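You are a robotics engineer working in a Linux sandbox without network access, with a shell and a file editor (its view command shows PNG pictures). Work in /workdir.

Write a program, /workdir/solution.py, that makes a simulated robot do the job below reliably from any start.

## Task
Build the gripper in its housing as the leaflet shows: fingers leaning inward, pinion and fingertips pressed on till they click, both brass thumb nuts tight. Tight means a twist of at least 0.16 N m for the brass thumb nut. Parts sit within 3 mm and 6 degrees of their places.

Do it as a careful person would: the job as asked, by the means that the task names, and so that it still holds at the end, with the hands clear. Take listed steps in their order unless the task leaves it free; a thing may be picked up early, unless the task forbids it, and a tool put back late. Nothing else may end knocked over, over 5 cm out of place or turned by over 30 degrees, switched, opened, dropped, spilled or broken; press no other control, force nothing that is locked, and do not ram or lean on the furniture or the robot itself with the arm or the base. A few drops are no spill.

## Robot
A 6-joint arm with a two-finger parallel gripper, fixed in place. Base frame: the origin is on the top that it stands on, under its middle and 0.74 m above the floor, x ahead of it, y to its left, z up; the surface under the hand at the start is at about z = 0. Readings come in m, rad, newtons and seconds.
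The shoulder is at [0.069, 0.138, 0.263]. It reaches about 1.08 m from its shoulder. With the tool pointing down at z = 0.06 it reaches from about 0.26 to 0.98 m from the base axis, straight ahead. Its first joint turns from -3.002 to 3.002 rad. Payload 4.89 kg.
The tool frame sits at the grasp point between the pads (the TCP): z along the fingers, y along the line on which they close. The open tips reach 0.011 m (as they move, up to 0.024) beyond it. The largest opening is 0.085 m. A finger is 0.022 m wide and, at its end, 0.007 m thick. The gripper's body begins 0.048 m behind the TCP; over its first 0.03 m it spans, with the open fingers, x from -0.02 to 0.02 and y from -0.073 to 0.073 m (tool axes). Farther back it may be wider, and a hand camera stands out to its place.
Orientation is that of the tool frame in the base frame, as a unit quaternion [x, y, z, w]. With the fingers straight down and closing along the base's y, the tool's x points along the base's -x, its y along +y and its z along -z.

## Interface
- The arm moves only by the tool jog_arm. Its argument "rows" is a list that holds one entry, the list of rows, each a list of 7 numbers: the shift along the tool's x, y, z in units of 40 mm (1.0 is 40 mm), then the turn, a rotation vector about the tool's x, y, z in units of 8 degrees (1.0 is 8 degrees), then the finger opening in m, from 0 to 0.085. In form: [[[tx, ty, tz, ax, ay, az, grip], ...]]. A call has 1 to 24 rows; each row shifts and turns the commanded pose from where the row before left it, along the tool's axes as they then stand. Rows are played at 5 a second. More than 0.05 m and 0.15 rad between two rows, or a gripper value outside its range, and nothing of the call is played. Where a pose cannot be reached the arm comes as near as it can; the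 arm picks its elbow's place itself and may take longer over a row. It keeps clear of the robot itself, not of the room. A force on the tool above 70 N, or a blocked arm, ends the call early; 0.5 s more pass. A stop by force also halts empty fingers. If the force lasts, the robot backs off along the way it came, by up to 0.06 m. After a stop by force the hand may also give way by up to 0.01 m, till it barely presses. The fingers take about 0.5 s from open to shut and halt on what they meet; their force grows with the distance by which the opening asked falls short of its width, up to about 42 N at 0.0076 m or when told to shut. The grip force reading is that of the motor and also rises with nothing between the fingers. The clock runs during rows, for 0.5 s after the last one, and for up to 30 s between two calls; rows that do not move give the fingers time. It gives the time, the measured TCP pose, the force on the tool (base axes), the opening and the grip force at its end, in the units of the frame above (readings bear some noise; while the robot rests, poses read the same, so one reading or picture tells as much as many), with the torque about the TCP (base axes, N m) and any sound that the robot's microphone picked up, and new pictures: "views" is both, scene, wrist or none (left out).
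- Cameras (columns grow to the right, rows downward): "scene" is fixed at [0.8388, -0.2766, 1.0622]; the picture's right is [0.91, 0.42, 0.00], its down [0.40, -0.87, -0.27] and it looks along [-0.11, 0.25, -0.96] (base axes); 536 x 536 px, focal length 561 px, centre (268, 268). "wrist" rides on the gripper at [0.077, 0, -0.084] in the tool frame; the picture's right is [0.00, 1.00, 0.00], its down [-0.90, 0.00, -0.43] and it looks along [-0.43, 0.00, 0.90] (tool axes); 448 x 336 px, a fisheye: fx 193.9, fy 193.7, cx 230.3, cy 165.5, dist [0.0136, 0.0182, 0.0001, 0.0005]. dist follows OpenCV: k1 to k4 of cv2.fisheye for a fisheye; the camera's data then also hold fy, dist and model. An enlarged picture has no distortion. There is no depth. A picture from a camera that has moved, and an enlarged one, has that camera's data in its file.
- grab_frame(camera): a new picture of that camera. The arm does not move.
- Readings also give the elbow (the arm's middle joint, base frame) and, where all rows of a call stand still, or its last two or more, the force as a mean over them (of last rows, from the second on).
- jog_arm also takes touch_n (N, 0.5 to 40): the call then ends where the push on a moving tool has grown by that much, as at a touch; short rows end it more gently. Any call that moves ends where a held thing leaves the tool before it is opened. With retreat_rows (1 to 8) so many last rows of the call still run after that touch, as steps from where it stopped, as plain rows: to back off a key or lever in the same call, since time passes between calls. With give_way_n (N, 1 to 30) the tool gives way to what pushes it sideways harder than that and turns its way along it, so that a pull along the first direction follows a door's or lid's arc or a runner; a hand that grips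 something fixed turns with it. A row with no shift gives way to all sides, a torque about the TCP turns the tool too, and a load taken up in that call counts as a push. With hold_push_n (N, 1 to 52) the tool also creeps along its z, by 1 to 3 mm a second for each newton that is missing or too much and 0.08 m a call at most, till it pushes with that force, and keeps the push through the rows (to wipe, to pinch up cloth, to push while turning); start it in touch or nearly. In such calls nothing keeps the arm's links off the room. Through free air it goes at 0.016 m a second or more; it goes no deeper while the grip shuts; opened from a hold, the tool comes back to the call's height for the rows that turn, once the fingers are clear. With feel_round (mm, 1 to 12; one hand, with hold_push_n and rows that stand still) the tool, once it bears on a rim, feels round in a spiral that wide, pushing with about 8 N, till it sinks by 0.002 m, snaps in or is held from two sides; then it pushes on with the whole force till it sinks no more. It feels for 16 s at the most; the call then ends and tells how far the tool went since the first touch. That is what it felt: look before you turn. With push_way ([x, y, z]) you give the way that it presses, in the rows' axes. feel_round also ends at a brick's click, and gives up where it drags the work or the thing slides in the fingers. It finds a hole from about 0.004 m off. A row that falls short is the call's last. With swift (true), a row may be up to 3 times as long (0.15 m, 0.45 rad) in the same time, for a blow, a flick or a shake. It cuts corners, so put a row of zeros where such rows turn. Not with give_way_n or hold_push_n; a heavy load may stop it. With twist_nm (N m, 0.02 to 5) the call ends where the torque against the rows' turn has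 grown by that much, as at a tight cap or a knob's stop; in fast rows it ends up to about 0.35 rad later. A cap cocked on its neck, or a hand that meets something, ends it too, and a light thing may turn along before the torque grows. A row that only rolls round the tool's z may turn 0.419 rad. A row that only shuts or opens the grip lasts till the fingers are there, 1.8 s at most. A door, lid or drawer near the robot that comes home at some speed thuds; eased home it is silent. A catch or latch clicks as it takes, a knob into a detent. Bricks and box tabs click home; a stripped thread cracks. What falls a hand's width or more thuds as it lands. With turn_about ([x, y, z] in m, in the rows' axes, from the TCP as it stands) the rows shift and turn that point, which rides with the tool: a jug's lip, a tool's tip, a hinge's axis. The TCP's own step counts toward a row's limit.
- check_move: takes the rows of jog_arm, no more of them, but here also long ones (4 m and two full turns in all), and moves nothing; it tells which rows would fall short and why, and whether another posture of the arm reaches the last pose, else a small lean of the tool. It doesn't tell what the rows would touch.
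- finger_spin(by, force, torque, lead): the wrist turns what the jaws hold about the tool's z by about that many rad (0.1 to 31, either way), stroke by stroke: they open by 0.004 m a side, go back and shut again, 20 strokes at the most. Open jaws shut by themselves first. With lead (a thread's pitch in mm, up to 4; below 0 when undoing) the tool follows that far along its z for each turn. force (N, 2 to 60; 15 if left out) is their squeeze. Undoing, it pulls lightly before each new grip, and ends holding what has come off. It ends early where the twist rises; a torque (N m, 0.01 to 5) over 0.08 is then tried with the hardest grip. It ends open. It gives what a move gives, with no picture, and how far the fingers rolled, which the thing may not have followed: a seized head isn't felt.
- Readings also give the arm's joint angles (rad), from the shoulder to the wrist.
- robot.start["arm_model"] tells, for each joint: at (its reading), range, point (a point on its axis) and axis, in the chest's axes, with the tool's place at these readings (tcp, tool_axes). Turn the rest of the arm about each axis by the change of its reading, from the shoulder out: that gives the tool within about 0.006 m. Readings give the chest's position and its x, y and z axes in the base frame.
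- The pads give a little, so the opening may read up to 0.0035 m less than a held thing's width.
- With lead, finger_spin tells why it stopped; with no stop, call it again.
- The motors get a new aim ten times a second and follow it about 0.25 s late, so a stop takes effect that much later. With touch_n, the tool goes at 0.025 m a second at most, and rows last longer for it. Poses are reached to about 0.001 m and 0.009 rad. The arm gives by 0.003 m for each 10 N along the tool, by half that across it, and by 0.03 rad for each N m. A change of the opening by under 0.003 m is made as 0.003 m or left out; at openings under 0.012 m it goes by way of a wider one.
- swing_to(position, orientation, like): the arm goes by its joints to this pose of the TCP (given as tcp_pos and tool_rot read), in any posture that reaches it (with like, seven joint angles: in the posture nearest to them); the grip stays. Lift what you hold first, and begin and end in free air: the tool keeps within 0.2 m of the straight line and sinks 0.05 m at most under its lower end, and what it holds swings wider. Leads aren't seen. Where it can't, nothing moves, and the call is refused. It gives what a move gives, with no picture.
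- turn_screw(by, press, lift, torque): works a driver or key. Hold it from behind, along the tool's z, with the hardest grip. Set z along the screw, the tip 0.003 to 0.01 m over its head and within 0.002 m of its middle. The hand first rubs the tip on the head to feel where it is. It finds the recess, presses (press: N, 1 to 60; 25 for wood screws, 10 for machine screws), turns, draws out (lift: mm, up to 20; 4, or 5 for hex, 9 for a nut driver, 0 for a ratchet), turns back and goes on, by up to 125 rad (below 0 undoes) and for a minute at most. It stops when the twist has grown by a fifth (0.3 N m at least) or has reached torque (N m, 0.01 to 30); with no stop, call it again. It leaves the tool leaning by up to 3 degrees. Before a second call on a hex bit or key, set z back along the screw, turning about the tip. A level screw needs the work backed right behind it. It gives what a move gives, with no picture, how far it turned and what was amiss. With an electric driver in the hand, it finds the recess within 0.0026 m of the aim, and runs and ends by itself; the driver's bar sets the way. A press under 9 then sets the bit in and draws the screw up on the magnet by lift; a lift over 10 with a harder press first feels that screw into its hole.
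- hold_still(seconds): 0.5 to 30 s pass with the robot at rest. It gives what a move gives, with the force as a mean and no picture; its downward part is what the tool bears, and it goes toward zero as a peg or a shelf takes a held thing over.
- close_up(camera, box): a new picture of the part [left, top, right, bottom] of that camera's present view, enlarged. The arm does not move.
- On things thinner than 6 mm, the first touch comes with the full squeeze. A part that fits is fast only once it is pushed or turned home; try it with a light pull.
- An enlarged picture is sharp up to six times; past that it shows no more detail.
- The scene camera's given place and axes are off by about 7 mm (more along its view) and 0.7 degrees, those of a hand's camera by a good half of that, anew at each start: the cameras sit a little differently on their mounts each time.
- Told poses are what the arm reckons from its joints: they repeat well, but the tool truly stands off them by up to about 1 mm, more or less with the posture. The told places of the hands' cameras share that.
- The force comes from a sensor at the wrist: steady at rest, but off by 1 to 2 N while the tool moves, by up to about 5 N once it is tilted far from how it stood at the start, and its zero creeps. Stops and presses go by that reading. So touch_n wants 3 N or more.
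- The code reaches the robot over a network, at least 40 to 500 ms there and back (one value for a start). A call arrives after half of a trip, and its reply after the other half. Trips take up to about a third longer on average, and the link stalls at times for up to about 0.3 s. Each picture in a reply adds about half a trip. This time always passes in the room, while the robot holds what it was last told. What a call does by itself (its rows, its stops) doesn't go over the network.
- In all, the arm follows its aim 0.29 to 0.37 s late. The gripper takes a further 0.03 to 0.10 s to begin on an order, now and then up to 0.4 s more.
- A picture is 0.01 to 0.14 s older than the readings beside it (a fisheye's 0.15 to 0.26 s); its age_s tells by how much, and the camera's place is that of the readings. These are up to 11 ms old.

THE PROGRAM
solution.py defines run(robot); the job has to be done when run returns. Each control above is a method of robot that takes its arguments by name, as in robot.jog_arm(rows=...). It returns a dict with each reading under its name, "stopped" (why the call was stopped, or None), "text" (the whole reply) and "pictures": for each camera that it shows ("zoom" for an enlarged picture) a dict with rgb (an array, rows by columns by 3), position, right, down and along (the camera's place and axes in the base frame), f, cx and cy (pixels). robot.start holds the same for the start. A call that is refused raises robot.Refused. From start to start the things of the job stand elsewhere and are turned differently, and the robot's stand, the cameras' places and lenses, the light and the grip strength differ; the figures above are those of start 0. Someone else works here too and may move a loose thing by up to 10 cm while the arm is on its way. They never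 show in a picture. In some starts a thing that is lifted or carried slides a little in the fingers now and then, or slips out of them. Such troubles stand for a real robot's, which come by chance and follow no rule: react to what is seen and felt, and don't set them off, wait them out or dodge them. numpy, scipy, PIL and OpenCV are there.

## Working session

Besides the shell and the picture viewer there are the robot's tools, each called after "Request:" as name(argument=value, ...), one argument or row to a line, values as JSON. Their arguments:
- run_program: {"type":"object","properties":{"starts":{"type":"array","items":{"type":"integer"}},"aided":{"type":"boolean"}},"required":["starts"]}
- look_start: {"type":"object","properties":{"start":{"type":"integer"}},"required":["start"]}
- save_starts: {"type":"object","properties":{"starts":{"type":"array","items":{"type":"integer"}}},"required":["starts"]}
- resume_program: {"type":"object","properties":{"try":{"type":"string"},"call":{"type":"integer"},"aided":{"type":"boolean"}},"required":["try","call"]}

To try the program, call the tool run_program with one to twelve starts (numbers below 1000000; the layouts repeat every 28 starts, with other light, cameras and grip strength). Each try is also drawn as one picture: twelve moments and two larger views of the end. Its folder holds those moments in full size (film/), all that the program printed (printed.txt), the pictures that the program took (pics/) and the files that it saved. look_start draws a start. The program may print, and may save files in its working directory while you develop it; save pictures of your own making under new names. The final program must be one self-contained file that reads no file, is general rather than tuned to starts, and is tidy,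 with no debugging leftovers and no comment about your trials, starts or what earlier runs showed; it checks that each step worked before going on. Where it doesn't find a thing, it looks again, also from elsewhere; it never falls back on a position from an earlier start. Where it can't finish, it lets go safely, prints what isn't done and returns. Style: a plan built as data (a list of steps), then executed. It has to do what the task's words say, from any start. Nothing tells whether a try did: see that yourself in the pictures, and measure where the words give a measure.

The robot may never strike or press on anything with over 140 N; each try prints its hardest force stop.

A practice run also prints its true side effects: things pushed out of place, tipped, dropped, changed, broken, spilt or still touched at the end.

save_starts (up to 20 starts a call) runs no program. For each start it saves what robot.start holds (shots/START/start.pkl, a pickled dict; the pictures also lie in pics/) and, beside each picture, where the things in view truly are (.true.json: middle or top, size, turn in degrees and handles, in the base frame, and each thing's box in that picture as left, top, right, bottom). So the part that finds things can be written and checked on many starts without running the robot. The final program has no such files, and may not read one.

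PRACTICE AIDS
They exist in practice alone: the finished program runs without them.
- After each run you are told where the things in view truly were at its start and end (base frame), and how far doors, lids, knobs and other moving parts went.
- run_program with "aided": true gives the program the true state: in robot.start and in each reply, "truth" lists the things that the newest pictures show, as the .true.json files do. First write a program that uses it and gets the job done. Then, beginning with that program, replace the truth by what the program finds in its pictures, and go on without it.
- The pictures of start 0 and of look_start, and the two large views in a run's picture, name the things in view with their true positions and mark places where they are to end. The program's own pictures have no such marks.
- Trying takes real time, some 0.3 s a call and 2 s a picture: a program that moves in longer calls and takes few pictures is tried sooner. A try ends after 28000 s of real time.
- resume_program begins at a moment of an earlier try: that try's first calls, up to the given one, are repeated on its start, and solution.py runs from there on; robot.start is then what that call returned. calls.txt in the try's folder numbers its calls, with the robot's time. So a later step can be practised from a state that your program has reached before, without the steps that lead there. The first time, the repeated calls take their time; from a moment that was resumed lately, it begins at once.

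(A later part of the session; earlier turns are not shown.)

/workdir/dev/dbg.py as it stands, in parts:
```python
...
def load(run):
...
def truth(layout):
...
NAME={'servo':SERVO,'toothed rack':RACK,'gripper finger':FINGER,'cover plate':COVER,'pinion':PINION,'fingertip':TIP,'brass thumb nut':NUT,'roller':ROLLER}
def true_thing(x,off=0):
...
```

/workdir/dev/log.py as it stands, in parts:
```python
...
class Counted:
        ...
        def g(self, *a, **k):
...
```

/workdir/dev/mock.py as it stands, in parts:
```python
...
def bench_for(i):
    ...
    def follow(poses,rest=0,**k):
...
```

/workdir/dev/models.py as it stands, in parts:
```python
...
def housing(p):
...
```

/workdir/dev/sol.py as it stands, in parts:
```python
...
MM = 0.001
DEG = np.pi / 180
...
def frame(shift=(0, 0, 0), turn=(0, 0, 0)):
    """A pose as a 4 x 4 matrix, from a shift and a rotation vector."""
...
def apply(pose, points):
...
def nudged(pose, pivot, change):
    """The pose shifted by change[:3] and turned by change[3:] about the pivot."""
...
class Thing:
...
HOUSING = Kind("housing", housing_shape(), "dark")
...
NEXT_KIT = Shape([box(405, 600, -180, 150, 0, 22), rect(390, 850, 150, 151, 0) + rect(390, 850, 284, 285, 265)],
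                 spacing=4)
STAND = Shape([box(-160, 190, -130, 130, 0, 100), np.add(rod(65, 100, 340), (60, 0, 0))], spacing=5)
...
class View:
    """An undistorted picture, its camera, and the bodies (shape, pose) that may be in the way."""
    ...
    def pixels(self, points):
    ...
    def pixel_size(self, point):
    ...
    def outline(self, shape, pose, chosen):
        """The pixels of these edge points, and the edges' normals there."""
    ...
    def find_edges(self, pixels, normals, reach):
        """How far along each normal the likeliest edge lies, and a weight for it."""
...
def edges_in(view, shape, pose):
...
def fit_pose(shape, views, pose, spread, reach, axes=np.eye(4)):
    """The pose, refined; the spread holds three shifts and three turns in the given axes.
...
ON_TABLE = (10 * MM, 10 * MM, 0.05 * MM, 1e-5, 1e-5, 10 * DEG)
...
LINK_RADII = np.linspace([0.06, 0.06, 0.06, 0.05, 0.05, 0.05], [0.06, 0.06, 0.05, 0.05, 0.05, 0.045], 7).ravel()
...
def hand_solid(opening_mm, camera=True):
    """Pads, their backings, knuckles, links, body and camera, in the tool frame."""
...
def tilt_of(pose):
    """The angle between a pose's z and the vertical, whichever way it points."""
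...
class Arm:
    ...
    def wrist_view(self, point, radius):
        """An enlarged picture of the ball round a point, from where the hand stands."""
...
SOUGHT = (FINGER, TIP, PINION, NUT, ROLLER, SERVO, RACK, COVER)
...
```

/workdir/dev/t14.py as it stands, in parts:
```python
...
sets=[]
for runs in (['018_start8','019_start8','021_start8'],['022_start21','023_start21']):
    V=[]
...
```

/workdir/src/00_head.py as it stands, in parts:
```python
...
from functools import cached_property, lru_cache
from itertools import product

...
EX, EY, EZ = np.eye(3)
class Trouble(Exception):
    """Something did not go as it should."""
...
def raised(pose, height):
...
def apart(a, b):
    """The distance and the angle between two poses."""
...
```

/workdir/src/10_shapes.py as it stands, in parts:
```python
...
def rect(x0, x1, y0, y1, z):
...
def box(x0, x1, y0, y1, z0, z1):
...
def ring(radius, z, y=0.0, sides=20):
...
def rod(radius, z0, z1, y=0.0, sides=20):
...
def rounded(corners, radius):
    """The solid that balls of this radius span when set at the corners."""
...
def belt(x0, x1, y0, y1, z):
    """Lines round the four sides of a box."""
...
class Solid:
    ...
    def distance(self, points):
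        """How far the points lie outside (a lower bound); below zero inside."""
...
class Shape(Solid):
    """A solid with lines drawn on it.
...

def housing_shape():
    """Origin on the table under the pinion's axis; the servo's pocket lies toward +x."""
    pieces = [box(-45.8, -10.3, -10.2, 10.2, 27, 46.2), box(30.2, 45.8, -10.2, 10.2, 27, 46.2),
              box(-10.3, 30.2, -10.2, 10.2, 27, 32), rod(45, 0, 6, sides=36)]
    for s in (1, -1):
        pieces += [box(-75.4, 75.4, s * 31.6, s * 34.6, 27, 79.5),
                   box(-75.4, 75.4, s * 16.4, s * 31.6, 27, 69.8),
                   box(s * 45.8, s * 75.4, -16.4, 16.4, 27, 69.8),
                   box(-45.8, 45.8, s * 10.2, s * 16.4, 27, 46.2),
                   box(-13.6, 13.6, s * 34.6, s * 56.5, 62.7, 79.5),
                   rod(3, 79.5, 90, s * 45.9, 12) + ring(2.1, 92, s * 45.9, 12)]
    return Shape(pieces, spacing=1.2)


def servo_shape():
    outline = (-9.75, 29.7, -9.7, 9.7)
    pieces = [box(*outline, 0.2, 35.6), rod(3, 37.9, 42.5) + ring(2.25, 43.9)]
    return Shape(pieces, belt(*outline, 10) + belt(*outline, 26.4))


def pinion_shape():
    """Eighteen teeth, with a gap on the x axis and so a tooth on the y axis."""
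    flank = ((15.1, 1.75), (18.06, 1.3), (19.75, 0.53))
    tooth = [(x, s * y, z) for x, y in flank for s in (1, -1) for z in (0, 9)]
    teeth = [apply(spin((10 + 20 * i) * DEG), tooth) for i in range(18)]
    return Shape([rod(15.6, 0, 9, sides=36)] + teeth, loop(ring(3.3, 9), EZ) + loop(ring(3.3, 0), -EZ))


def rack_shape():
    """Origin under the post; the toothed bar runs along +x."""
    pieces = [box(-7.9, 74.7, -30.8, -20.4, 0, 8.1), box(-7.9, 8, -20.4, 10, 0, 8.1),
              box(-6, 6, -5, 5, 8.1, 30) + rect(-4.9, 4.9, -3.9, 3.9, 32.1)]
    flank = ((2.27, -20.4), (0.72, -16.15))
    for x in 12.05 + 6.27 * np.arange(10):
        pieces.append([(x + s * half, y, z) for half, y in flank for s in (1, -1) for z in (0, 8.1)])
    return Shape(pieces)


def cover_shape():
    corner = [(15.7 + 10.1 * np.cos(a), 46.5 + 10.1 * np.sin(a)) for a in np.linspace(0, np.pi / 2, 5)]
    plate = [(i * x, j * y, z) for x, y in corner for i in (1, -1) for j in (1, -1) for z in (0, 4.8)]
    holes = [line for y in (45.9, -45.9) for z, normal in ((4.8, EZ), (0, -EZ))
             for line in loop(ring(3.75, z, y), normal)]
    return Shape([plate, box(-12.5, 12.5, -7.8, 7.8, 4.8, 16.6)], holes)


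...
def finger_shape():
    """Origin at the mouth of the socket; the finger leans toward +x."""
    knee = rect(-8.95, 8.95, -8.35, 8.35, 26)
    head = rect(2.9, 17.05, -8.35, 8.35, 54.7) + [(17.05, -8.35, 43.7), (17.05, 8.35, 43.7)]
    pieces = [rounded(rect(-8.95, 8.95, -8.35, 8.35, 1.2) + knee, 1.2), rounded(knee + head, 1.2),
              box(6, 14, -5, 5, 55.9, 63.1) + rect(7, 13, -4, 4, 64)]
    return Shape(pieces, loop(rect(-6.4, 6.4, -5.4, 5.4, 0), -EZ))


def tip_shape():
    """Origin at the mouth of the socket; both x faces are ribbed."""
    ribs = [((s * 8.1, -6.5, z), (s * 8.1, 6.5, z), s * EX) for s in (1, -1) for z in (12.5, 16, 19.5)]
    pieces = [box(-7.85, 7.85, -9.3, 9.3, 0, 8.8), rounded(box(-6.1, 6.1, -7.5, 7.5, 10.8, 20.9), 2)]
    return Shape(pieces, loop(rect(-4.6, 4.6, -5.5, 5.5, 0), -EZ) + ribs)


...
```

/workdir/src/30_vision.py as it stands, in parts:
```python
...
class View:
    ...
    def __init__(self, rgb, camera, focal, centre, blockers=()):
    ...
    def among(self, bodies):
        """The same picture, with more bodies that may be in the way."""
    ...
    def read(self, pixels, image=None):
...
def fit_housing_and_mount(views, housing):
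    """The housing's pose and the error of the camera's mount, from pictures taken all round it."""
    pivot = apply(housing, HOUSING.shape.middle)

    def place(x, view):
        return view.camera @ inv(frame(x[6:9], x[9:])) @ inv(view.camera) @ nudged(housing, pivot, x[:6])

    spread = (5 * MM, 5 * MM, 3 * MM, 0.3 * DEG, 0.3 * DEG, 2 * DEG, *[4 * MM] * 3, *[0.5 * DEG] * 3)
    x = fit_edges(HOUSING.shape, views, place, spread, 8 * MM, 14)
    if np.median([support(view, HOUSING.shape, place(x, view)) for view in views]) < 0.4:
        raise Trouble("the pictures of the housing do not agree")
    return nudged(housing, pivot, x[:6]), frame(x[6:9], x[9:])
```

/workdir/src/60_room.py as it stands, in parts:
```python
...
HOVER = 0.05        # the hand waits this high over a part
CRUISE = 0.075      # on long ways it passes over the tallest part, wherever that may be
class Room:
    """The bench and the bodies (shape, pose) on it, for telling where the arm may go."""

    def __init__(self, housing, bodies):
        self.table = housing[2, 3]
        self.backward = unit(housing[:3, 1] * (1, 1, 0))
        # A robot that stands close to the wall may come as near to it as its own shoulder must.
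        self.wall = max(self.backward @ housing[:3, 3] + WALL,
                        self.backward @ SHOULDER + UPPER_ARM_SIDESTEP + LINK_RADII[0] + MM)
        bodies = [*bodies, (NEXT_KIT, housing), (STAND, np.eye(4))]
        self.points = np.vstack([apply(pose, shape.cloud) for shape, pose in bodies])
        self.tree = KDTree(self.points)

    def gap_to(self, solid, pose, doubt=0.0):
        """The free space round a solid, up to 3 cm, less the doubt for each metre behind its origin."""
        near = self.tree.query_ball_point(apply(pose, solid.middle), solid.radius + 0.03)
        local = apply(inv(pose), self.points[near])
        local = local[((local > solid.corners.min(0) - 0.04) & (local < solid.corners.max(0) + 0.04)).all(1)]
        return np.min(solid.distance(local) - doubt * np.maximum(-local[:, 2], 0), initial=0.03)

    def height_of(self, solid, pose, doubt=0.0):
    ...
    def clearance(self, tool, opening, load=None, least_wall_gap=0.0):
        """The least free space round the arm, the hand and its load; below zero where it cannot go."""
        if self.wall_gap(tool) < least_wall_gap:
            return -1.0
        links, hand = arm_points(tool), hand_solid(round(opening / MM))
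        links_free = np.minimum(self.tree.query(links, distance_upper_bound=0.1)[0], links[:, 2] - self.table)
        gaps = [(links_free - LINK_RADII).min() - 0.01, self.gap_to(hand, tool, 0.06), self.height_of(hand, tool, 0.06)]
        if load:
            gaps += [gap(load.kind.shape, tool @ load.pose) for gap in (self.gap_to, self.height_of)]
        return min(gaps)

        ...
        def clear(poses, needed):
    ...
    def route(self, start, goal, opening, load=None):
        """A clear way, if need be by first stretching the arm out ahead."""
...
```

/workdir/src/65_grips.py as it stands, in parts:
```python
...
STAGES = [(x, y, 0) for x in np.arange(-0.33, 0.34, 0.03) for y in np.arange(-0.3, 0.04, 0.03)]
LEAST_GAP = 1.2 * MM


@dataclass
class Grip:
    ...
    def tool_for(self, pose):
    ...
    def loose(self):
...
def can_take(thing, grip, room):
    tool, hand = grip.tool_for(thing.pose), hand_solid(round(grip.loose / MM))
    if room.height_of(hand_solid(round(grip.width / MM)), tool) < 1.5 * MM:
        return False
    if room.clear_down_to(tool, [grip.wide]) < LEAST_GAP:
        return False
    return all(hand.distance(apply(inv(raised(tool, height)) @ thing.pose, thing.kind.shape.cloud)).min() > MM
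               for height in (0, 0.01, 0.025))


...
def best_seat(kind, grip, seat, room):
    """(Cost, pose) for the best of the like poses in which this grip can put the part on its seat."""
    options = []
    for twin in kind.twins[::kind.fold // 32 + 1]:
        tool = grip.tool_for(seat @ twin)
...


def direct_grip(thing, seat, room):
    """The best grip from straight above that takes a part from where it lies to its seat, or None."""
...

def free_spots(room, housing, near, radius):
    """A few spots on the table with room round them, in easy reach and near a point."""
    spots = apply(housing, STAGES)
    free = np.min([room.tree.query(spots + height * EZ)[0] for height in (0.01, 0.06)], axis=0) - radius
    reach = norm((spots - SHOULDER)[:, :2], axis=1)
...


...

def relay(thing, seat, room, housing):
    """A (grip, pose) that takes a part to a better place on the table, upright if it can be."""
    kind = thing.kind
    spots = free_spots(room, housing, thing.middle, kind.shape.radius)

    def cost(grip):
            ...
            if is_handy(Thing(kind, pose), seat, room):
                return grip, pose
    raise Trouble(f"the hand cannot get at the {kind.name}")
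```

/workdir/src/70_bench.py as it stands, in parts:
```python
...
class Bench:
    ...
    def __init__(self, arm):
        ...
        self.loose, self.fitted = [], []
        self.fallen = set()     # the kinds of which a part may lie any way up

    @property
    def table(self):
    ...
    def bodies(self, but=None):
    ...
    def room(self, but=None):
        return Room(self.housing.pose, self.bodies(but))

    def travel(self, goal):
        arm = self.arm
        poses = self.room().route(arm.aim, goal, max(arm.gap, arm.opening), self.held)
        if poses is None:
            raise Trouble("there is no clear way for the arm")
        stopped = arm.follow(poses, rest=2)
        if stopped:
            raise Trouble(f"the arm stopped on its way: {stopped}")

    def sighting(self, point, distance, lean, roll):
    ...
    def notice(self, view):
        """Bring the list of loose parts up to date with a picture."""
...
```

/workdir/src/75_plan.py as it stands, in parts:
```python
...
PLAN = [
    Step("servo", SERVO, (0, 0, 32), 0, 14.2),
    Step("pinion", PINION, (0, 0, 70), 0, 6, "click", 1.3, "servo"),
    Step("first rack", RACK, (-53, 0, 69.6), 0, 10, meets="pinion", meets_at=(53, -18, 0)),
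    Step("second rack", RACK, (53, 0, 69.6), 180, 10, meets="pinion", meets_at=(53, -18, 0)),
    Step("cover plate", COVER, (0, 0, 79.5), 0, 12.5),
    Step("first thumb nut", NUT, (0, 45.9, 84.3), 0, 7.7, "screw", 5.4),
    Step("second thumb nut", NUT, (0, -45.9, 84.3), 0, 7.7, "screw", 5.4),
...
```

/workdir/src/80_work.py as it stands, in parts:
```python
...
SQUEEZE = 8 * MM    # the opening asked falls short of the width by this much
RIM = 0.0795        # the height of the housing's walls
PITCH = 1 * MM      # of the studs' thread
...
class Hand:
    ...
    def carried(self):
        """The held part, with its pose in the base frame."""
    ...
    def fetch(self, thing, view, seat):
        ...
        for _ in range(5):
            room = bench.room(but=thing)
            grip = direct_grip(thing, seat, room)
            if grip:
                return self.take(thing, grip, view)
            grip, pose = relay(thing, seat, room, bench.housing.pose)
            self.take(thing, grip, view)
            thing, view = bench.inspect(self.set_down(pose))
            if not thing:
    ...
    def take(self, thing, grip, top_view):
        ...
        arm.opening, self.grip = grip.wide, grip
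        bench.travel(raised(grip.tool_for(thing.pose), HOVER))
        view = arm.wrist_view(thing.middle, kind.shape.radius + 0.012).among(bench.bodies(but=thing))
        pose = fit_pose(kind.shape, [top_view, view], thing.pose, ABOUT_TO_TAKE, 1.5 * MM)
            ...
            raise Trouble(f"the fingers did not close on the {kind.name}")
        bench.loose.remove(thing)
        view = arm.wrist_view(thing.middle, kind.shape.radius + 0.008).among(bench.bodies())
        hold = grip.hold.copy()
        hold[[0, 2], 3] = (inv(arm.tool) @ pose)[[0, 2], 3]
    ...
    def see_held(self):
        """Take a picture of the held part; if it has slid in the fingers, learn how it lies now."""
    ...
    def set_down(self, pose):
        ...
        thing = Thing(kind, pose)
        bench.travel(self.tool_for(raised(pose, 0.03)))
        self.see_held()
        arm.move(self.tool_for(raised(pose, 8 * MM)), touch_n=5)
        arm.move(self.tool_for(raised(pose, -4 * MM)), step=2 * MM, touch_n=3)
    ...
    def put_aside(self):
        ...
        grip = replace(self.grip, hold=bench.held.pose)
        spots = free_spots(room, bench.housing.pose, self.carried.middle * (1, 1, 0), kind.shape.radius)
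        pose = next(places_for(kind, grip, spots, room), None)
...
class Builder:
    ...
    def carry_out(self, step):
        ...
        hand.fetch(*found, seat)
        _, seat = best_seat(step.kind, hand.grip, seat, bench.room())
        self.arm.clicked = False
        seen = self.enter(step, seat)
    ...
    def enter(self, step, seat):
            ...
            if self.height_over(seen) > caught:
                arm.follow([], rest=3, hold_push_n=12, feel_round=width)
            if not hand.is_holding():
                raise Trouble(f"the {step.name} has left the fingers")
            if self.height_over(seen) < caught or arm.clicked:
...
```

```bash
cd /workdir/dev && cat > t15.py <<'E'
from dbg import *
K={k.name:k for k in SOUGHT}
FIX={'8':frame(np.array([-0.52,-0.01,-1.55])*MM,np.array([-0.09,0.16,-0.2])*DEG),'21':frame(np.array([0.24,0.61,-1.74])*MM,np.array([0.03,0.03,-0.36])*DEG)}
inst={k:[] for k in K.values()}
for run in ('018_start8','019_start8','021_start8','023_start21'):
    d=load(run); F=FIX[run.split('start')[1]]; V=[View(v.rgb,v.camera@F,v.focal,v.centre+.5,v.blockers+[(HOUSING.shape,d['H'])]) for v in d['V']]
    for i,m in enumerate(d['views']):
        if m['tag'].startswith('inspect') and m.get('found') and d['views'][i+1]['tag'].startswith('take'):
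            k=K[m['found'][0]]; p=m['found'][1].copy(); p[2,3]-=d['H'][2,3]
            vs=[V[i],V[i+1]]; inst[k].append((vs,fit_pose(k.shape,vs,p,ON_TABLE,1.5*MM)))
for k,L in inst.items():
    sh=k.shape; n=len(L); x=np.zeros(4*n+4); spread=np.r_[np.tile([1,1,1,.3],n),1,1,1,.3]; size=np.ptp(sh.corners,axis=0)
    def proj(x,s,v,ch):
        a=x[4*s:4*s+4]; pose=nudged(L[s][1],L[s][1][:3,3],np.r_[a[0]*MM,a[1]*MM,a[3]*MM,0,0,a[2]*DEG]); l,r=sh.left[ch],sh.right[ch]; dot=(l*r).sum(1)[:,None]
        pts=sh.points[ch]*(1+x[-4:-1]*MM/size)+x[-1]*MM*(l+r)/(1+np.maximum(dot,0))*(dot<.9999)*0
        return v.pixels(apply(pose,pts)),pose
    for it,reach in enumerate((1,.8,.6,.5)):
        J=[];M=[];W=[]
        for s,(vs,_) in enumerate(L):
            for v in vs:
                pose=proj(x,s,v,np.arange(3))[1]; ch=edges_in(v,sh,pose); _,nn=v.outline(sh,pose,ch); px=proj(x,s,v,ch)[0]
                m,wt=v.find_edges(px,nn,max(2,reach*MM/v.pixel_size(pose[:3,3])))
                J.append(np.array([((proj(x+.01*e,s,v,ch)[0]-px)*nn).sum(1)/.01 for e in np.eye(len(x))]).T);M.append(m);W.append(wt*.2)
        J,M,W=map(np.concatenate,(J,M,W)); c=np.zeros(len(x))
        for _ in range(8):
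            T=J.T*W/(1+((J@c-M)/1.2)**2)**2; c=np.linalg.solve(T@J+np.diag(1/spread**2),T@M-x/spread**2)
        x+=c
    print(k.name,n,'size',size/MM,'->',size/MM+x[-4:-1],'z',x[3:-4:4],'med %.2f'%np.median(abs(J@c-M)[W>.02]))
E
timeout 500 python3 t15.py
```

```text
finger 5 size [28.4 19.1 64. ] -> [28.78 19.14 64.55] z [ 0.16 -0.23 -0.2  -0.1   0.02] med 0.53
fingertip 10 size [16.2 19.  22.9] -> [16.55 19.12 23.  ] z [-0.09  0.17  0.38  0.71  0.14 -0.27  0.24 -0.02  0.    0.15] med 0.78
pinion 2 size [39.08 39.5   9.  ] -> [39.21 39.65  9.09] z [0.42 0.39] med 0.15
thumb nut 4 size [21.7 21.7 13.1] -> [21.69 21.7  13.27] z [ 0.06  0.15  0.25 -0.1 ] med 0.58Traceback (most recent call last):
  File "/workdir/dev/t15.py", line 24, in <module>
    J,M,W=map(np.concatenate,(J,M,W)); c=np.zeros(len(x))
    ^^^^^
ValueError: need at least one array to concatenate
```

```bash
cd /workdir/dev && sed -i 's/^for k,L in inst.items():/for k,L in [(k,inst[k]) for k in (SERVO,RACK,COVER)]:/' t15.py && timeout 500 python3 t15.py
```

```text
servo 2 size [39.45 19.4  43.7 ] -> [39.95 19.56 43.75] z [0.06 0.21] med 0.55
rack 5 size [82.6 40.8 32.1] -> [83.1  40.98 32.29] z [-0.1   0.26  0.12  0.38  0.12] med 0.22
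cover plate 2 size [ 51.6 113.2  16.6] -> [ 51.53 113.54  17.74] z [0.65 0.57] med 0.19
```

```bash
cd /workdir && python3 - <<'E'
import re
def sub(f,a,b,n=1):
    s=open(f).read(); assert s.count(a)>=1,(f,a); open(f,'w').write(s.replace(a,b) if n==0 else s.replace(a,b,n))
f='src/10_shapes.py'
s=open(f).read()
i=s.index('def housing_shape'); j=s.index('def pinion_shape')
s=s[:i]+'''def housing_shape():
    """Origin on the table under the pinion's axis; the servo's pocket lies toward +x."""
    pieces = [box(-46.1, -10.4, -10.3, 10.3, 27.3, 46.7), box(30.4, 46.1, -10.3, 10.3, 27.3, 46.7),
              box(-10.4, 30.4, -10.3, 10.3, 27.3, 32.2), rod(45.3, 0, 6, sides=36)]
    for s in (1, -1):
        pieces += [box(-75.9, 75.9, s * 31.8, s * 34.9, 27.3, 80.1),
                   box(-75.9, 75.9, s * 16.6, s * 31.8, 27.3, 70.3),
                   box(s * 46.1, s * 75.9, -16.6, 16.6, 27.3, 70.3),
                   box(-46.1, 46.1, s * 10.3, s * 16.6, 27.3, 46.7),
                   box(-13.8, 13.8, s * 34.9, s * 56.8, 63.1, 80.1),
                   rod(3, 80.1, 90.6, s * 46, 12) + ring(2.1, 92.6, s * 46, 12)]
    return Shape(pieces, spacing=1.2)


def servo_shape():
    outline = (-9.9, 29.9, -9.8, 9.8)
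    pieces = [box(*outline, 0.2, 35.7), rod(3, 37.9, 42.6) + ring(2.25, 44)]
    return Shape(pieces, belt(*outline, 10) + belt(*outline, 26.4))


'''+s[j:]
open(f,'w').write(s)
sub(f,'flank = ((15.1, 1.75), (18.06, 1.3), (19.75, 0.53))','flank = ((15.1, 1.75), (18.1, 1.3), (19.85, 0.53))')
sub(f,'''[box(-7.9, 74.7, -30.8, -20.4, 0, 8.1), box(-7.9, 8, -20.4, 10, 0, 8.1),
              box(-6, 6, -5, 5, 8.1, 30) + rect(-4.9, 4.9, -3.9, 3.9, 32.1)]
    flank = ((2.27, -20.4), (0.72, -16.15))
    for x in 12.05 + 6.27 * np.arange(10):''','''[box(-8, 75, -30.9, -20.5, 0, 8.1), box(-8, 8, -20.5, 10, 0, 8.1),
              box(-6, 6, -5, 5, 8.1, 30.1) + rect(-4.9, 4.9, -3.9, 3.9, 32.2)]
    flank = ((2.27, -20.5), (0.72, -16.2))
    for x in 12.15 + 2 * np.pi * np.arange(10):''')
sub(f,'(15.7 + 10.1 * np.cos(a), 46.5 + 10.1 * np.sin(a))','(15.8 + 10.1 * np.cos(a), 46.8 + 10.1 * np.sin(a))')
sub(f,'for z in (0, 4.8)]','for z in (0, 5)]')
sub(f,'for y in (45.9, -45.9) for z, normal in ((4.8, EZ), (0, -EZ))','for y in (46, -46) for z, normal in ((5, EZ), (0, -EZ))')
sub(f,'box(-12.5, 12.5, -7.8, 7.8, 4.8, 16.6)','box(-12.7, 12.7, -7.8, 7.8, 5, 17.1)')
sub(f,'''rect(2.9, 17.05, -8.35, 8.35, 54.7) + [(17.05, -8.35, 43.7), (17.05, 8.35, 43.7)]''','''rect(2.9, 17.2, -8.35, 8.35, 54.9) + [(17.2, -8.35, 43.9), (17.2, 8.35, 43.9)]''')
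sub(f,'box(6, 14, -5, 5, 55.9, 63.1) + rect(7, 13, -4, 4, 64)','box(6, 14, -5, 5, 56.1, 63.3) + rect(7, 13, -4, 4, 64.2)')
sub(f,'''((s * 8.1, -6.5, z), (s * 8.1, 6.5, z), s * EX)''','''((s * 8.2, -6.5, z), (s * 8.2, 6.5, z), s * EX)''')
sub(f,'box(-7.85, 7.85, -9.3, 9.3, 0, 8.8), rounded(box(-6.1, 6.1,','box(-7.9, 7.9, -9.35, 9.35, 0, 8.8), rounded(box(-6.2, 6.2,')
f='src/75_plan.py'
sub(f,'(0, 0, 32), 0, 14.2','(0, 0, 32.2), 0, 14.5'); sub(f,'(0, 0, 70)','(0, 0, 70.3)'); sub(f,'69.6','70.1',0); sub(f,'79.5','80'); sub(f,'45.9, 84.3','46, 85',0); sub(f,'77.4','78.1',0); sub(f,'132.8','134',0); sub(f,'"screw", 5.4','"screw", 5.7',0)
sub('src/80_work.py','RIM = 0.0795        #','RIM = 0.08          #')
sub('src/30_vision.py','spread = (5 * MM, 5 * MM, 3 * MM, 0.3 * DEG, 0.3 * DEG, 2 * DEG,','spread = (5 * MM, 5 * MM, 0.3 * MM, 0.03 * DEG, 0.03 * DEG, 2 * DEG,')

f='src/60_room.py'
sub(f,'''    def __init__(self, housing, bodies):
        self.table = housing[2, 3]
''','''    def __init__(self, housing, bodies, barred=()):
        self.housing, self.table, self.barred = housing, housing[2, 3], barred
        self.margin = 0.0
''')
sub(f,'''"""The bench and the bodies (shape, pose) on it, for telling where the arm may go."""''','''"""The bench and the bodies (shape, pose) on it, for telling where the arm may go.

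    Barred are the tool's poses that it could not get to, although they seemed free.
    """''')
sub(f,'''        bodies = [*bodies, (NEXT_KIT, housing), (STAND, np.eye(4))]
        self.points = np.vstack([apply(pose, shape.cloud) for shape, pose in bodies])
        self.tree = KDTree(self.points)
''','''        self.bodies = [*bodies, (NEXT_KIT, housing), (STAND, np.eye(4))]
        self.points = np.vstack([apply(pose, shape.cloud) for shape, pose in self.bodies])
        self.owners = np.repeat(range(len(self.bodies)), [len(shape.cloud) for shape, _ in self.bodies])
        self.tree = KDTree(self.points)

    def with_margin(self, margin):
        """The same room, in which the hand wants so much more space, and more still when it leans."""
        room = copy(self)
        room.margin = margin
        return room
''')
sub(f,'''        return np.min(solid.distance(local) - doubt * np.maximum(-local[:, 2], 0), initial=0.03)
''','''        gap = np.min(solid.distance(local) - doubt * np.maximum(-local[:, 2], 0), initial=0.03)
        if 0 < gap < 0.012:
            corners = apply(pose, solid.corners)
            distances, nearest = self.tree.query(corners, distance_upper_bound=0.012)
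            for owner in np.unique(self.owners[nearest[distances < 0.012]]):
                shape, place = self.bodies[owner]
                gap = min(gap, shape.distance(apply(inv(place), corners)).min())
        return gap
''')
sub(f,'''        gaps = [(links_free - LINK_RADII).min() - 0.01, self.gap_to(hand, tool, 0.06), self.height_of(hand, tool, 0.06)]
''','''        gaps = [(links_free - LINK_RADII).min() - 0.01, self.height_of(hand, tool, 0.06),
                self.gap_to(hand, tool, 0.06) - self.margin * (1 + 2 * tilt_of(tool))]
''')
f='src/65_grips.py'
sub(f,'''    if room.height_of(hand_solid(round(grip.width / MM)), tool) < 1.5 * MM:
        return False
''','''    if any(distance < 8 * MM and angle < 8 * DEG for distance, angle in (apart(tool, bad) for bad in room.barred)):
        return False
    if room.height_of(hand_solid(round(grip.width / MM)), tool) < 1.8 * MM:
        return False
''')
sub(f,'''    options = []
    for twin in kind.twins[::kind.fold // 32 + 1]:''','''    options, room = [], room.with_margin(0)
    for twin in kind.twins[::kind.fold // 32 + 1]:''')
sub(f,'def free_spots(room, housing, near, radius):','def free_spots(room, near, radius):'); sub(f,'spots = apply(housing, STAGES)','spots = apply(room.housing, STAGES)')
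sub(f,'''def relay(thing, seat, room, housing):
    """A (grip, pose) that takes a part to a better place on the table, upright if it can be."""
    kind = thing.kind
    spots = free_spots(room, housing, thing.middle, kind.shape.radius)
''','''def relay(thing, seat, room):
    """A (grip, pose) that takes a part to a better place on the table, upright if it can be; or None."""
    kind = thing.kind
    spots = free_spots(room, thing.middle, kind.shape.radius)
''')
sub(f,'''                return grip, pose
    raise Trouble(f"the hand cannot get at the {kind.name}")
''','''                return grip, pose
    return None


def next_move(thing, seat, room):
    """The grip for a part, and the pose in which to set it down again if it cannot go straight to its seat."""
    for wary in map(room.with_margin, MARGINS):
        grip = direct_grip(thing, seat, wary)
        move = (grip, None) if grip else relay(thing, seat, wary)
        if move:
            return move
    raise Trouble(f"the hand cannot get at the {thing.kind.name}")
''')
sub(f,'LEAST_GAP = 1.2 * MM\n','LEAST_GAP = 1.2 * MM\nMARGINS = (1.6 * MM, 0.6 * MM, 0)\n')
f='src/70_bench.py'
sub(f,'''any way up
''','''any way up
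        self.barred = []
''')
sub(f,'return Room(self.housing.pose, self.bodies(but))','return Room(self.housing.pose, self.bodies(but), self.barred)')
sub(f,'''        arm = self.arm
        poses = self.room().route(arm.aim, goal, max(arm.gap, arm.opening), self.held)
        if poses is None:
            raise Trouble("there is no clear way for the arm")
        stopped = arm.follow(poses, rest=2)
        if stopped:
            raise Trouble(f"the arm stopped on its way: {stopped}")
''','''        """Take the tool to a pose by a clear way; where that is narrow, go slowly and stop at a touch."""
        arm, room, opening = self.arm, self.room(), max(self.arm.gap, self.arm.opening)
        poses = room.route(arm.aim, goal, opening, self.held)
        if poses is None:
            raise Trouble("there is no clear way for the arm")
        near = [room.clearance(pose, opening, self.held, -1) < 0.012 for pose in (arm.aim, *poses)]
        for narrow, leg in groupby(range(len(poses)), lambda i: near[i] or near[i + 1]):
            stopped = arm.follow([poses[i] for i in leg], rest=2, **{"touch_n": 12} if narrow else {})
            if stopped:
                raise Trouble(f"the arm stopped on its way: {stopped}")
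''')
sub('src/00_head.py','from itertools import product','from itertools import groupby, product')
f='src/80_work.py'
sub(f,'''            room = bench.room(but=thing)
            grip = direct_grip(thing, seat, room)
            if grip:
                return self.take(thing, grip, view)
            grip, pose = relay(thing, seat, room, bench.housing.pose)
            self.take(thing, grip, view)
''','''            grip, pose = next_move(thing, seat, bench.room(but=thing))
            self.take(thing, grip, view)
            if pose is None:
                return
''')
sub(f,'''        bench.travel(raised(grip.tool_for(thing.pose), HOVER))
''','''        bench.barred.append(grip.tool_for(thing.pose))
        bench.travel(raised(grip.tool_for(thing.pose), HOVER))
''')
sub(f,'''        bench.loose.remove(thing)
        view = arm.wrist_view(thing.middle, kind.shape.radius + 0.008)''','''        bench.loose.remove(thing)
        bench.barred.clear()
        view = arm.wrist_view(thing.middle, kind.shape.radius + 0.008)''')
sub(f,'''        bench.travel(self.tool_for(raised(pose, 0.03)))
        self.see_held()
''','''        bench.travel(self.tool_for(raised(pose, CRUISE)))
        bench.notice(arm.wrist_view(thing.middle, 0.08).among([self.carried.body]))
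        room = bench.room()
        if min(room.gap_to(*thing.body), room.gap_to(hand_solid(round(self.grip.wide / MM)), self.tool_for(pose))) < 0:
            raise Trouble(f"the spot for the {kind.name} is taken")
        bench.travel(self.tool_for(raised(pose, 0.025)))
        self.see_held()
''')
sub(f,'free_spots(room, bench.housing.pose, self.carried','free_spots(room, self.carried')
sub(f,'''        _, seat = best_seat(step.kind, hand.grip, seat, bench.room())
''','''        _, seat = best_seat(step.kind, hand.grip, seat, bench.room()) or (0, None)
        if seat is None:
            raise Trouble(f"the hand has no room to put the {step.name} in")
''')
sub(f,'''hold_push_n=12, feel_round=width)
''','''hold_push_n=12, feel_round=width)
                arm.follow([], rest=3, hold_push_n=2)
''')
E
./build.sh dev/log.py; cat dev/mock.py; cat > dev/t8.py <<'E'
from mock import *
off=int(sys.argv[1])
for i in [int(a) for a in sys.argv[2:]] or range(28):
    b=bench_for(i); H=b.housing.pose; t=time.time()
    b.loose=[true_thing(x,off if x['name']=='fingertip' else 0) for x in truth(i) if x['name'] in NAME and x['name']!='roller']
    for th in b.loose: th.pose[2,3]+=H[2,3]
    out=[]
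    for n,st in enumerate(PLAN):
        kind=st.kind; seat=H@frame(np.array(st.at)*MM,st.yaw*DEG*EZ)
        c=[x for x in b.loose if x.kind is kind]
        if not c: out.append(kind.name[-3:]+'?'); continue
        th=c[0]; room=b.room(th); s=kind.name[-3:]
        for k in range(4):
            try: g,p=next_move(th,seat,room)
            except Trouble as e: s+='FAIL'; break
            gap=min(room.gap_to(hand_solid(round(g.wide/MM)),raised(g.tool_for(th.pose),h),.06) for h in (0,.025,.05))/MM
            if gap<5: s+='[%.1f]'%gap
            if p is None: s+='(%d)'%(g.width*1000); break
            s+='>%d/%d'%(round(tilt_of(g.tool_for(th.pose))/DEG),round(tilt_of(g.tool_for(p))/DEG)); th.pose=p
        b.loose.remove(th); b.fitted.append(Thing(kind,seat)); out.append(s)
    print(i,' '.join(out),'%.0fs'%(time.time()-t),flush=True)
E
cd dev; timeout 550 python3 t8.py 0 21 0 1 2 3 4 5 6 17 18
```

```text
from dbg import *
import sol
HL=pickle.load(open('HL28.pkl','rb'))
def bench_for(i):
    s=pickle.load(open(f'../shots/{i}/start.pkl','rb')); H,L=HL[i]
    class R: start=s
    arm=Arm(R); b=Bench(arm); b.housing=Thing(HOUSING,H); b.leaflet=Thing(LEAFLET,L)
    def follow(poses,rest=0,**k):
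        for a,c in zip([arm.tool,*poses],poses):
            d,an=apart(a,c); assert d<0.05 and an<0.15,(d,an)
        if poses: arm.tool=poses[-1]
        arm.rows=getattr(arm,'rows',0)+len(poses)+rest
    arm.follow=follow; arm.wrist_view=lambda p,r: None
    return b
21 rvo(40) ion(39) ack(12) ack(12) ate(15) nut(21) nut>15/15(21) ger(19) ger(19) tip[4.6]>25/25>45/45(19) tip>0/0>45/45(19) 38s
0 rvo(40) ion(39) ack>15/15(12) ack(12) ate>25/25(15) nut(21) nut>25/25(21) ger(19) ger(19) tip>45/45(19) tip>15/15>35/55(19) 24s
1 rvo(40) ion(39) ack(12) ack(12) ate(15) nut(21) nut>15/15(21) ger(19) ger(19) tip>45/45(19) tip[3.0]>0/0>45/45(19) 17s
2 rvo>0/0(40) ion(39) ack(12) ack(12) ate(15) nut(21) nut(21) ger>15/15(19) ger(19) tip>0/0>45/45(19) tip[2.5]>25/25>45/45(19) 34s
3 rvo>0/0(40) ion(39) ack>25/25(12) ack>25/25(12) ate(15) nut(21) nut(21) ger(19) ger(19) tip>45/45(19) tip>45/45(19) 15s
4 rvo(40) ion(39) ack(12) ack(12) ate(15) nut(21) nut>15/15(21) ger(19) ger(19) tip>0/0>45/45(19) tip>45/45(19) 12s
5 rvo>0/0(40) ion(39) ack(12) ack(12) ate(15) nut>15/15(21) nut>35/35(21) ger(19) ger(19) tip>15/15>45/45(19) tip>45/45(19) 27s
6 rvo(40) ion(39) ack(12) ack(12) ate(15) nut>15/15(21) nut(21) ger(19) ger[3.9]>0/0(19) tip>45/45(19) tip>45/45(19) 20s
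17 rvo(40) ion(39) ack(12) ack(12) ate(15) nut(21) nut(21) ger(19) ger>15/15(19) tip>15/15>45/45(19) tip>0/0>45/45(19) 33s
18 rvo[3.7]>15/15(40) ion(39) ack(12) ack(12) ate>35/35(15) nut>25/25(21) nut(21) ger(19) ger(19) tip[3.3]>0/0>45/45(19) tip>45/45(19) 15s
```

Request:
run_program(
  starts=[21,0],
)

```text
start 21: the program ran to its end; ended at 882 s after 302 calls; force stops 0; side effects: none; picture: runs/024_start21/film.png
truly, at the start (base frame, m): servo middle [0.054, 0.711, 0.022], turned -69.0 degrees; toothed rack middle [0.337, 0.377, 0.016], turned 40.0 degrees; gripper finger middle [0.12, 0.766, 0.032], turned -142.0 degrees; toothed rack middle [0.343, 0.647, 0.016], turned 99.0 degrees; gripper finger middle [0.127, 0.56, 0.032], turned -63.0 degrees; cover plate middle [0.224, 0.53, 0.009], turned -117.0 degrees; pinion middle [0.029, 0.557, 0.005], turned -48.0 degrees; fingertip middle [0.18, 0.608, 0.008], turned -83.0 degrees; fingertip middle [0.366, 0.791, 0.008], turned -133.0 degrees; brass thumb nut middle [-0.017, 0.459, 0.007], turned 36.0 degrees; brass thumb nut middle [0.155, 0.658, 0.007], turned -5.0 degrees; roller middle [0.14, 0.33, 0.008], turned -90.0 degrees; roller middle [0.185, 0.307, 0.008], turned -90.0 degrees; roller middle [0.14, 0.285, 0.008], turned -90.0 degrees; roller middle [0.185, 0.262, 0.008], turned -90.0 degrees; lobed disc middle [0.28, 0.25, 0.01], turned -78.0 degrees
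truly, at the end (base frame, m): servo middle [0.349, 0.539, 0.022], turned 140.0 degrees; toothed rack middle [0.337, 0.377, 0.016], turned 40.0 degrees; gripper finger middle [0.12, 0.766, 0.032], turned -142.0 degrees; toothed rack middle [0.343, 0.647, 0.016], turned 99.0 degrees; gripper finger middle [0.127, 0.56, 0.032], turned -63.0 degrees; cover plate middle [0.224, 0.53, 0.009], turned -117.0 degrees; pinion middle [0.029, 0.557, 0.005], turned -48.0 degrees; fingertip middle [0.18, 0.608, 0.008], turned -83.0 degrees; fingertip middle [0.366, 0.791, 0.008], turned -133.0 degrees; brass thumb nut middle [-0.017, 0.459, 0.007], turned 36.0 degrees; brass thumb nut middle [0.155, 0.658, 0.007], turned -5.0 degrees; leaflet middle [0.507, 0.686, 0.133], turned -87.0 degrees; roller middle [0.185, 0.307, 0.008], turned -90.0 degrees; roller middle [0.14, 0.33, 0.008], turned -90.0 degrees; lobed disc middle [0.28, 0.25, 0.01], turned -78.0 degrees; roller middle [0.185, 0.262, 0.008], turned -90.0 degrees
Trouble: the servo does not go in.
Trouble: the servo does not go in.
Trouble: the servo does not go in.
Trouble: the servo does not go in.
Trouble: the servo does not go in.
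Trouble: the servo does not go in.
Not done: servo, pinion, first rack, second rack, cover plate, first thumb nut, second thumb nut, first finger, second finger, first fingertip, second fingertip
 done 0

start 0: the program ran to its end; ended at 1338 s after 647 calls; force stops 0; side effects: none; picture: runs/024_start0/film.png
truly, at the start (base frame, m): servo middle [0.835, 0.108, 0.022], turned -110.0 degrees; toothed rack middle [0.985, -0.258, 0.016], turned 47.0 degrees; gripper finger middle [0.546, -0.072, 0.032], turned 69.0 degrees; toothed rack middle [0.895, -0.07, 0.016], turned -162.0 degrees; gripper finger middle [0.476, -0.251, 0.032], turned -125.0 degrees; cover plate middle [1.051, -0.001, 0.009], turned -42.0 degrees; pinion middle [0.79, -0.133, 0.005], turned -107.0 degrees; fingertip middle [0.582, 0.061, 0.008], turned 58.0 degrees; fingertip middle [0.859, 0.034, 0.008], turned 134.0 degrees; brass thumb nut middle [0.913, -0.172, 0.007], turned 144.0 degrees; brass thumb nut middle [1.061, -0.103, 0.007], turned 143.0 degrees
truly, at the end (base frame, m): servo middle [0.77, -0.02, 0.054], turned 1.0 degrees; toothed rack middle [0.779, -0.01, 0.086], turned 178.0 degrees; toothed rack middle [0.741, -0.031, 0.086], turned 0.0 degrees; gripper finger middle [0.476, -0.251, 0.032], turned -125.0 degrees; cover plate middle [0.76, -0.02, 0.089], turned 0.0 degrees; fingertip middle [0.582, 0.061, 0.008], turned 58.0 degrees; fingertip middle [0.859, 0.034, 0.008], turned 134.0 degrees; brass thumb nut middle [0.913, -0.172, 0.007], turned 144.0 degrees; brass thumb nut middle [0.79, -0.17, 0.007], turned 163.0 degrees
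Trouble: the rack is not where it was.
   SLID [-0.62 -0.14  0.59  0.    0.3  -0.07] q 0.77 gap 15.9 pic 83
Trouble: no thumb nut is to be seen.
Trouble: no thumb nut is to be seen.
Trouble: no thumb nut is to be seen.
Trouble: no thumb nut is to be seen.
Trouble: no thumb nut is to be seen.
Trouble: no thumb nut is to be seen.
Not done: first thumb nut, second thumb nut, first finger, second finger, first fingertip, second fingertip
 done 5
```

```bash
cd /workdir; head -24 runs/024_start21/full.txt | cut -c1-260; echo; grep -v "#" runs/024_start0/full.txt | cut -c1-330 | head -70; ls -la --time-style=full-iso runs/024_*/full.txt
```

```text
housing [230.49 690.31   0.06   0.    -0.01  89.62] mount [-0.54 -5.3   2.45 -0.31 -0.04 -0.17]
loose: ertip 0.67 (182 608); rack 0.65 (338 378); plate 0.88 (224 531); inger 0.73 (121 765); servo 0.46 (54 711); b nut 0.93 (156 658); inger 0.70 (128 560); b nut 0.83 (-17 460); servo 0.33 (481 530); plate 0.50 (444 523); ertip 0.56 (366 792); rack 0.65 (34
== servo call 45 t 162.6 cpu 73
   inspect servo q 0.75 -> 0.76 [ 54. 711.  22.] up 1.00 pic 22
   took w40 tilt 0 [-0.17  0.27 -0.07 -0.   -0.    0.08] q 0.75 gap 40.0 pic 24
   lined [-0.38  0.16 17.67  0.03  0.13 -0.18] seen [-0.2  -0.   -0.26] pic 28
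   #63 jog_arm {'touch_n': 5} | stopped in row 4: the force on the tool changed by as much as was asked | {} z 95.2 F [0.2, 0.8, 1.2] gap 40.0
   #64 jog_arm {'hold_push_n': 12, 'feel_round': 2} | None | {'mean force': [0.44, 0.07, 7.71], 'the tool went since the first touch': [-0.0008, -0.0015, -0.0001]} z 95.0 F [2.6, -0.9, 9.3] gap 40.0
   #65 jog_arm {'hold_push_n': 2} | None | {'mean force': [2.19, 0.75, 2.76]} z 95.2 F [2.1, 1.1, 0.4] gap 40.0
   lined [-0.11 -0.23 17.8  -0.06  0.34  0.3 ] seen [-0.3   0.06 -0.12] pic 32
   #74 jog_arm {'touch_n': 5} | stopped in row 4: the force on the tool changed by as much as was asked | {} z 95.3 F [0.0, 1.2, 1.3] gap 40.0
   #75 jog_arm {'hold_push_n': 12, 'feel_round': 3.5} | None | {'mean force': [0.14, 0.56, 7.64], 'the tool went since the first touch': [-0.0015, -0.0012, -0.0001]} z 95.0 F [1.1, 2.9, 7.6] gap 40.0
   #76 jog_arm {'hold_push_n': 2} | None | {'mean force': [1.11, 2.03, 3.55]} z 95.3 F [2.0, 1.9, 2.4] gap 40.0
Trouble: the servo does not go in.
   #85 jog_arm {'touch_n': 3} | stopped in row 7: the force on the tool changed by as much as was asked | {} z 49.2 F [0.7, -0.1, 0.9] gap 40.0
   inspect servo q 0.79 -> 0.69 [350. 539.  22.] up 1.00 pic 36
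   took w40 tilt 0 [-0.55  0.05  0.65 -0.    0.01  0.05] q 0.81 gap 40.0 pic 38
   lined [ 0.12  0.34 17.52  0.17 -0.12 -0.09] seen [-0.47 -0.22 -0.22] pic 42
   #103 jog_arm {'touch_n': 5} | stopped in row 4: the force on the tool changed by as much as was asked | {} z 94.3 F [1.0, 0.4, 0.6] gap 40.0
   #104 jog_arm {'hold_push_n': 12, 'feel_round': 2} | None | {'mean force': [0.83, 0.18, 7.49], 'the tool went since the first touch': [-0.001, -0.0016, 0.0]} z 94.5 F [2.7, -0.7, 8.1] gap 40.0
   #105 jog_arm {'hold_push_n': 2} | None | {'mean force': [1.94, 0.8, 3.4]} z 94.5 F [1.2, 0.3, 0.9] gap 40.0
   lined [-0.36 -0.12 18.01  0.21  0.18  0.2 ] seen [-0.37 -0.18 -0.23] pic 46
   #114 jog_arm {'touch_n': 5} | stopped in row 4: the force on the tool changed by as much as was asked | {} z 94.4 F [0.4, 0.4, 0.3] gap 40.0
   #115 jog_arm {'hold_push_n': 12, 'feel_round': 3.5} | None | {'mean force': [0.63, 0.12, 7.26], 'the tool went since the first touch': [-0.002, 0.0008, 0.0]} z 94.5 F [1.1, -1.1, 6.4] gap 40.0

housing [759.65 -19.4   -0.22   0.01   0.01  -0.13] mount [-1.64  0.91  2.41  0.13  0.28  0.19]
loose: inger 0.69 (545 -71); ertip 0.73 (581 62); rack 0.31 (688 -10); inion 0.72 (789 -132); rack 0.70 (895 -70); b nut 0.84 (913 -172); plate 0.78 (1050 -0); plate 0.48 (1224 174); servo 0.85 (835 108); ertip 0.81 (858 35); inger 0.71 (475 -250); rack 0.60 (985 -257); b nut 0.62 (1061 -103)
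== servo call 46 t 102.4 cpu 39
   inspect servo q 0.67 -> 0.70 [835. 109.  22.] up 1.00 pic 23
   took w40 tilt 0 [-0.36 -0.5   0.29 -0.    0.01  0.04] q 0.69 gap 40.0 pic 25
   lined [-0.19 -0.42 17.62  0.05 -0.16  0.4 ] seen [ 0.23  0.2  -0.15] pic 31
   entered [ 0.05 -0.31  0.19 -0.03 -0.22 -0.08]
   measured [-0.25  0.62  0.14 -0.05 -0.21 -0.07] q 0.82 pic 35
The servo is in.
== pinion call 76 t 148.6 cpu 45
   inspect pinion q 0.71 -> 0.83 [ 789. -132.    4.] up 1.00 pic 37
   took w39 tilt 0 [-0.44 -0.5  -0.21 -0.01 -0.   -0.05] q 0.84 gap 39.2 pic 39
   lined [-0.48  0.22  8.71  0.29  0.1  -0.04] seen [ 0.1  -0.38 -0.12] pic 44
   entered [ 1.23  0.14  1.89  0.15  0.14 -0.11]
   pressed True [ 1.34 -0.28  0.49]
   measured [ 0.6   0.16  0.27 -0.1  -0.26  0.05] q 0.86 pic 48
The pinion is in.
== first rack call 107 t 191.9 cpu 50
   inspect rack q 0.77 -> 0.80 [894. -70.  16.] up 1.00 pic 50
   took w12 tilt 0 [-0.57 -0.36 -0.02 -0.   -0.    0.05] q 0.75 gap 11.8 pic 52
   lined [ 0.1  -0.26 13.33  0.1   0.21  0.08] seen [ 0.31 -0.23 -0.28] pic 56
   entered [ 0.5  -0.32  0.91 -0.23 -0.46  0.01]
   measured [ 0.04  0.32  0.26 -0.22 -0.44  0.08] q 0.86 pic 60
The first rack is in.
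== second rack call 133 t 229.0 cpu 54
   inspect rack q 0.71 -> 0.79 [ 985. -257.   16.] up 1.00 pic 62
Trouble: the rack is not where it was.
   inspect rack q 0.09 -> None pic 65
   inspect rack q 0.77 -> 0.75 [ 916. -202.   16.] up 1.00 pic 67
   took w12 tilt 0 [-1.06 -0.2   0.72  0.    0.    0.01] q 0.70 gap 11.8 pic 69
   lined [ 0.22  0.05 12.98 -0.06 -0.09  0.17] seen [-0.27  0.12  0.09] pic 73
   entered [ 0.49  1.71 -0.39  0.22  0.12  0.03]
   measured [ 1.37  1.37  0.39  0.19  0.07 -1.57] q 0.86 pic 77
The second rack is in.
== cover plate call 173 t 311.7 cpu 65
   inspect cover plate q 0.82 -> 0.84 [1050.   -0.    8.] up 1.00 pic 79
   took w16 tilt 25 [-0.05 -0.11 -0.25  0.   -0.01  0.05] q 0.55 gap 15.9 pic 81
   SLID [-0.62 -0.14  0.59  0.    0.3  -0.07] q 0.77 gap 15.9 pic 83
   inspect cover plate q 0.93 -> 0.81 [ 759. -228.    8.] up 1.00 pic 85
   took w16 tilt 0 [-0.61 -0.29  0.56  0.   -0.    0.18] q 0.72 gap 15.9 pic 87
   lined [-0.14  0.3  15.86  0.21 -0.03  0.01] seen [ 0.04 -0.25  0.04] pic 91
   entered [ 0.38 -0.72  0.24 -0.01 -0.13  0.04]
   measured [-0.14  0.24  0.3   0.05 -0.13  0.22] q 0.84 pic 95
The cover plate is in.
== first thumb nut call 214 t 373.3 cpu 75
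   inspect thumb nut q 0.10 -> None pic 97
   inspect thumb nut q 0.00 -> None pic 99
   inspect thumb nut q 0.00 -> None pic 105
   inspect thumb nut q 0.16 -> None pic 107
   inspect thumb nut q 0.33 -> None pic 109
   inspect thumb nut q 0.10 -> None pic 111
   inspect thumb nut q 0.30 -> None pic 113
   inspect thumb nut q 0.00 -> None pic 119
   inspect thumb nut q 0.03 -> None pic 124
Trouble: no thumb nut is to be seen.
   inspect thumb nut q 0.14 -> None pic 130
   inspect thumb nut q 0.00 -> None pic 132
   inspect thumb nut q 0.34 -> None pic 134
   inspect thumb nut q 0.33 -> None pic 136
   inspect thumb nut q 0.14 -> None pic 138
   inspect thumb nut q 0.00 -> None pic 144
   inspect thumb nut q 0.30 -> None pic 146
   inspect thumb nut q 0.00 -> None pic 151
Trouble: no thumb nut is to be seen.
   inspect thumb nut q 0.03 -> None pic 157
   inspect thumb nut q 0.03 -> None pic 159
   inspect thumb nut q 0.33 -> 0.87 [1061. -103.    6.] up 1.00 pic 161
   took w22 tilt 55 [ 0.09 -0.66  0.38 -0.    0.   -0.03] q 0.53 gap 20.7 pic 163
   inspect thumb nut q 0.00 -> None pic 167
   inspect thumb nut q 0.00 -> None pic 169
-rw-r--r-- 1 agent agent 9627 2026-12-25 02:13:18.983151463 +0000 runs/024_start0/full.txt
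-rw-r--r-- 1 agent agent 8969 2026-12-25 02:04:25.877258949 +0000 runs/024_start21/full.txt
```

```bash
cd /workdir && python3 dev/show.py 024_start0 96,97,98,99,109,161 3
```

```text
(no output)
```

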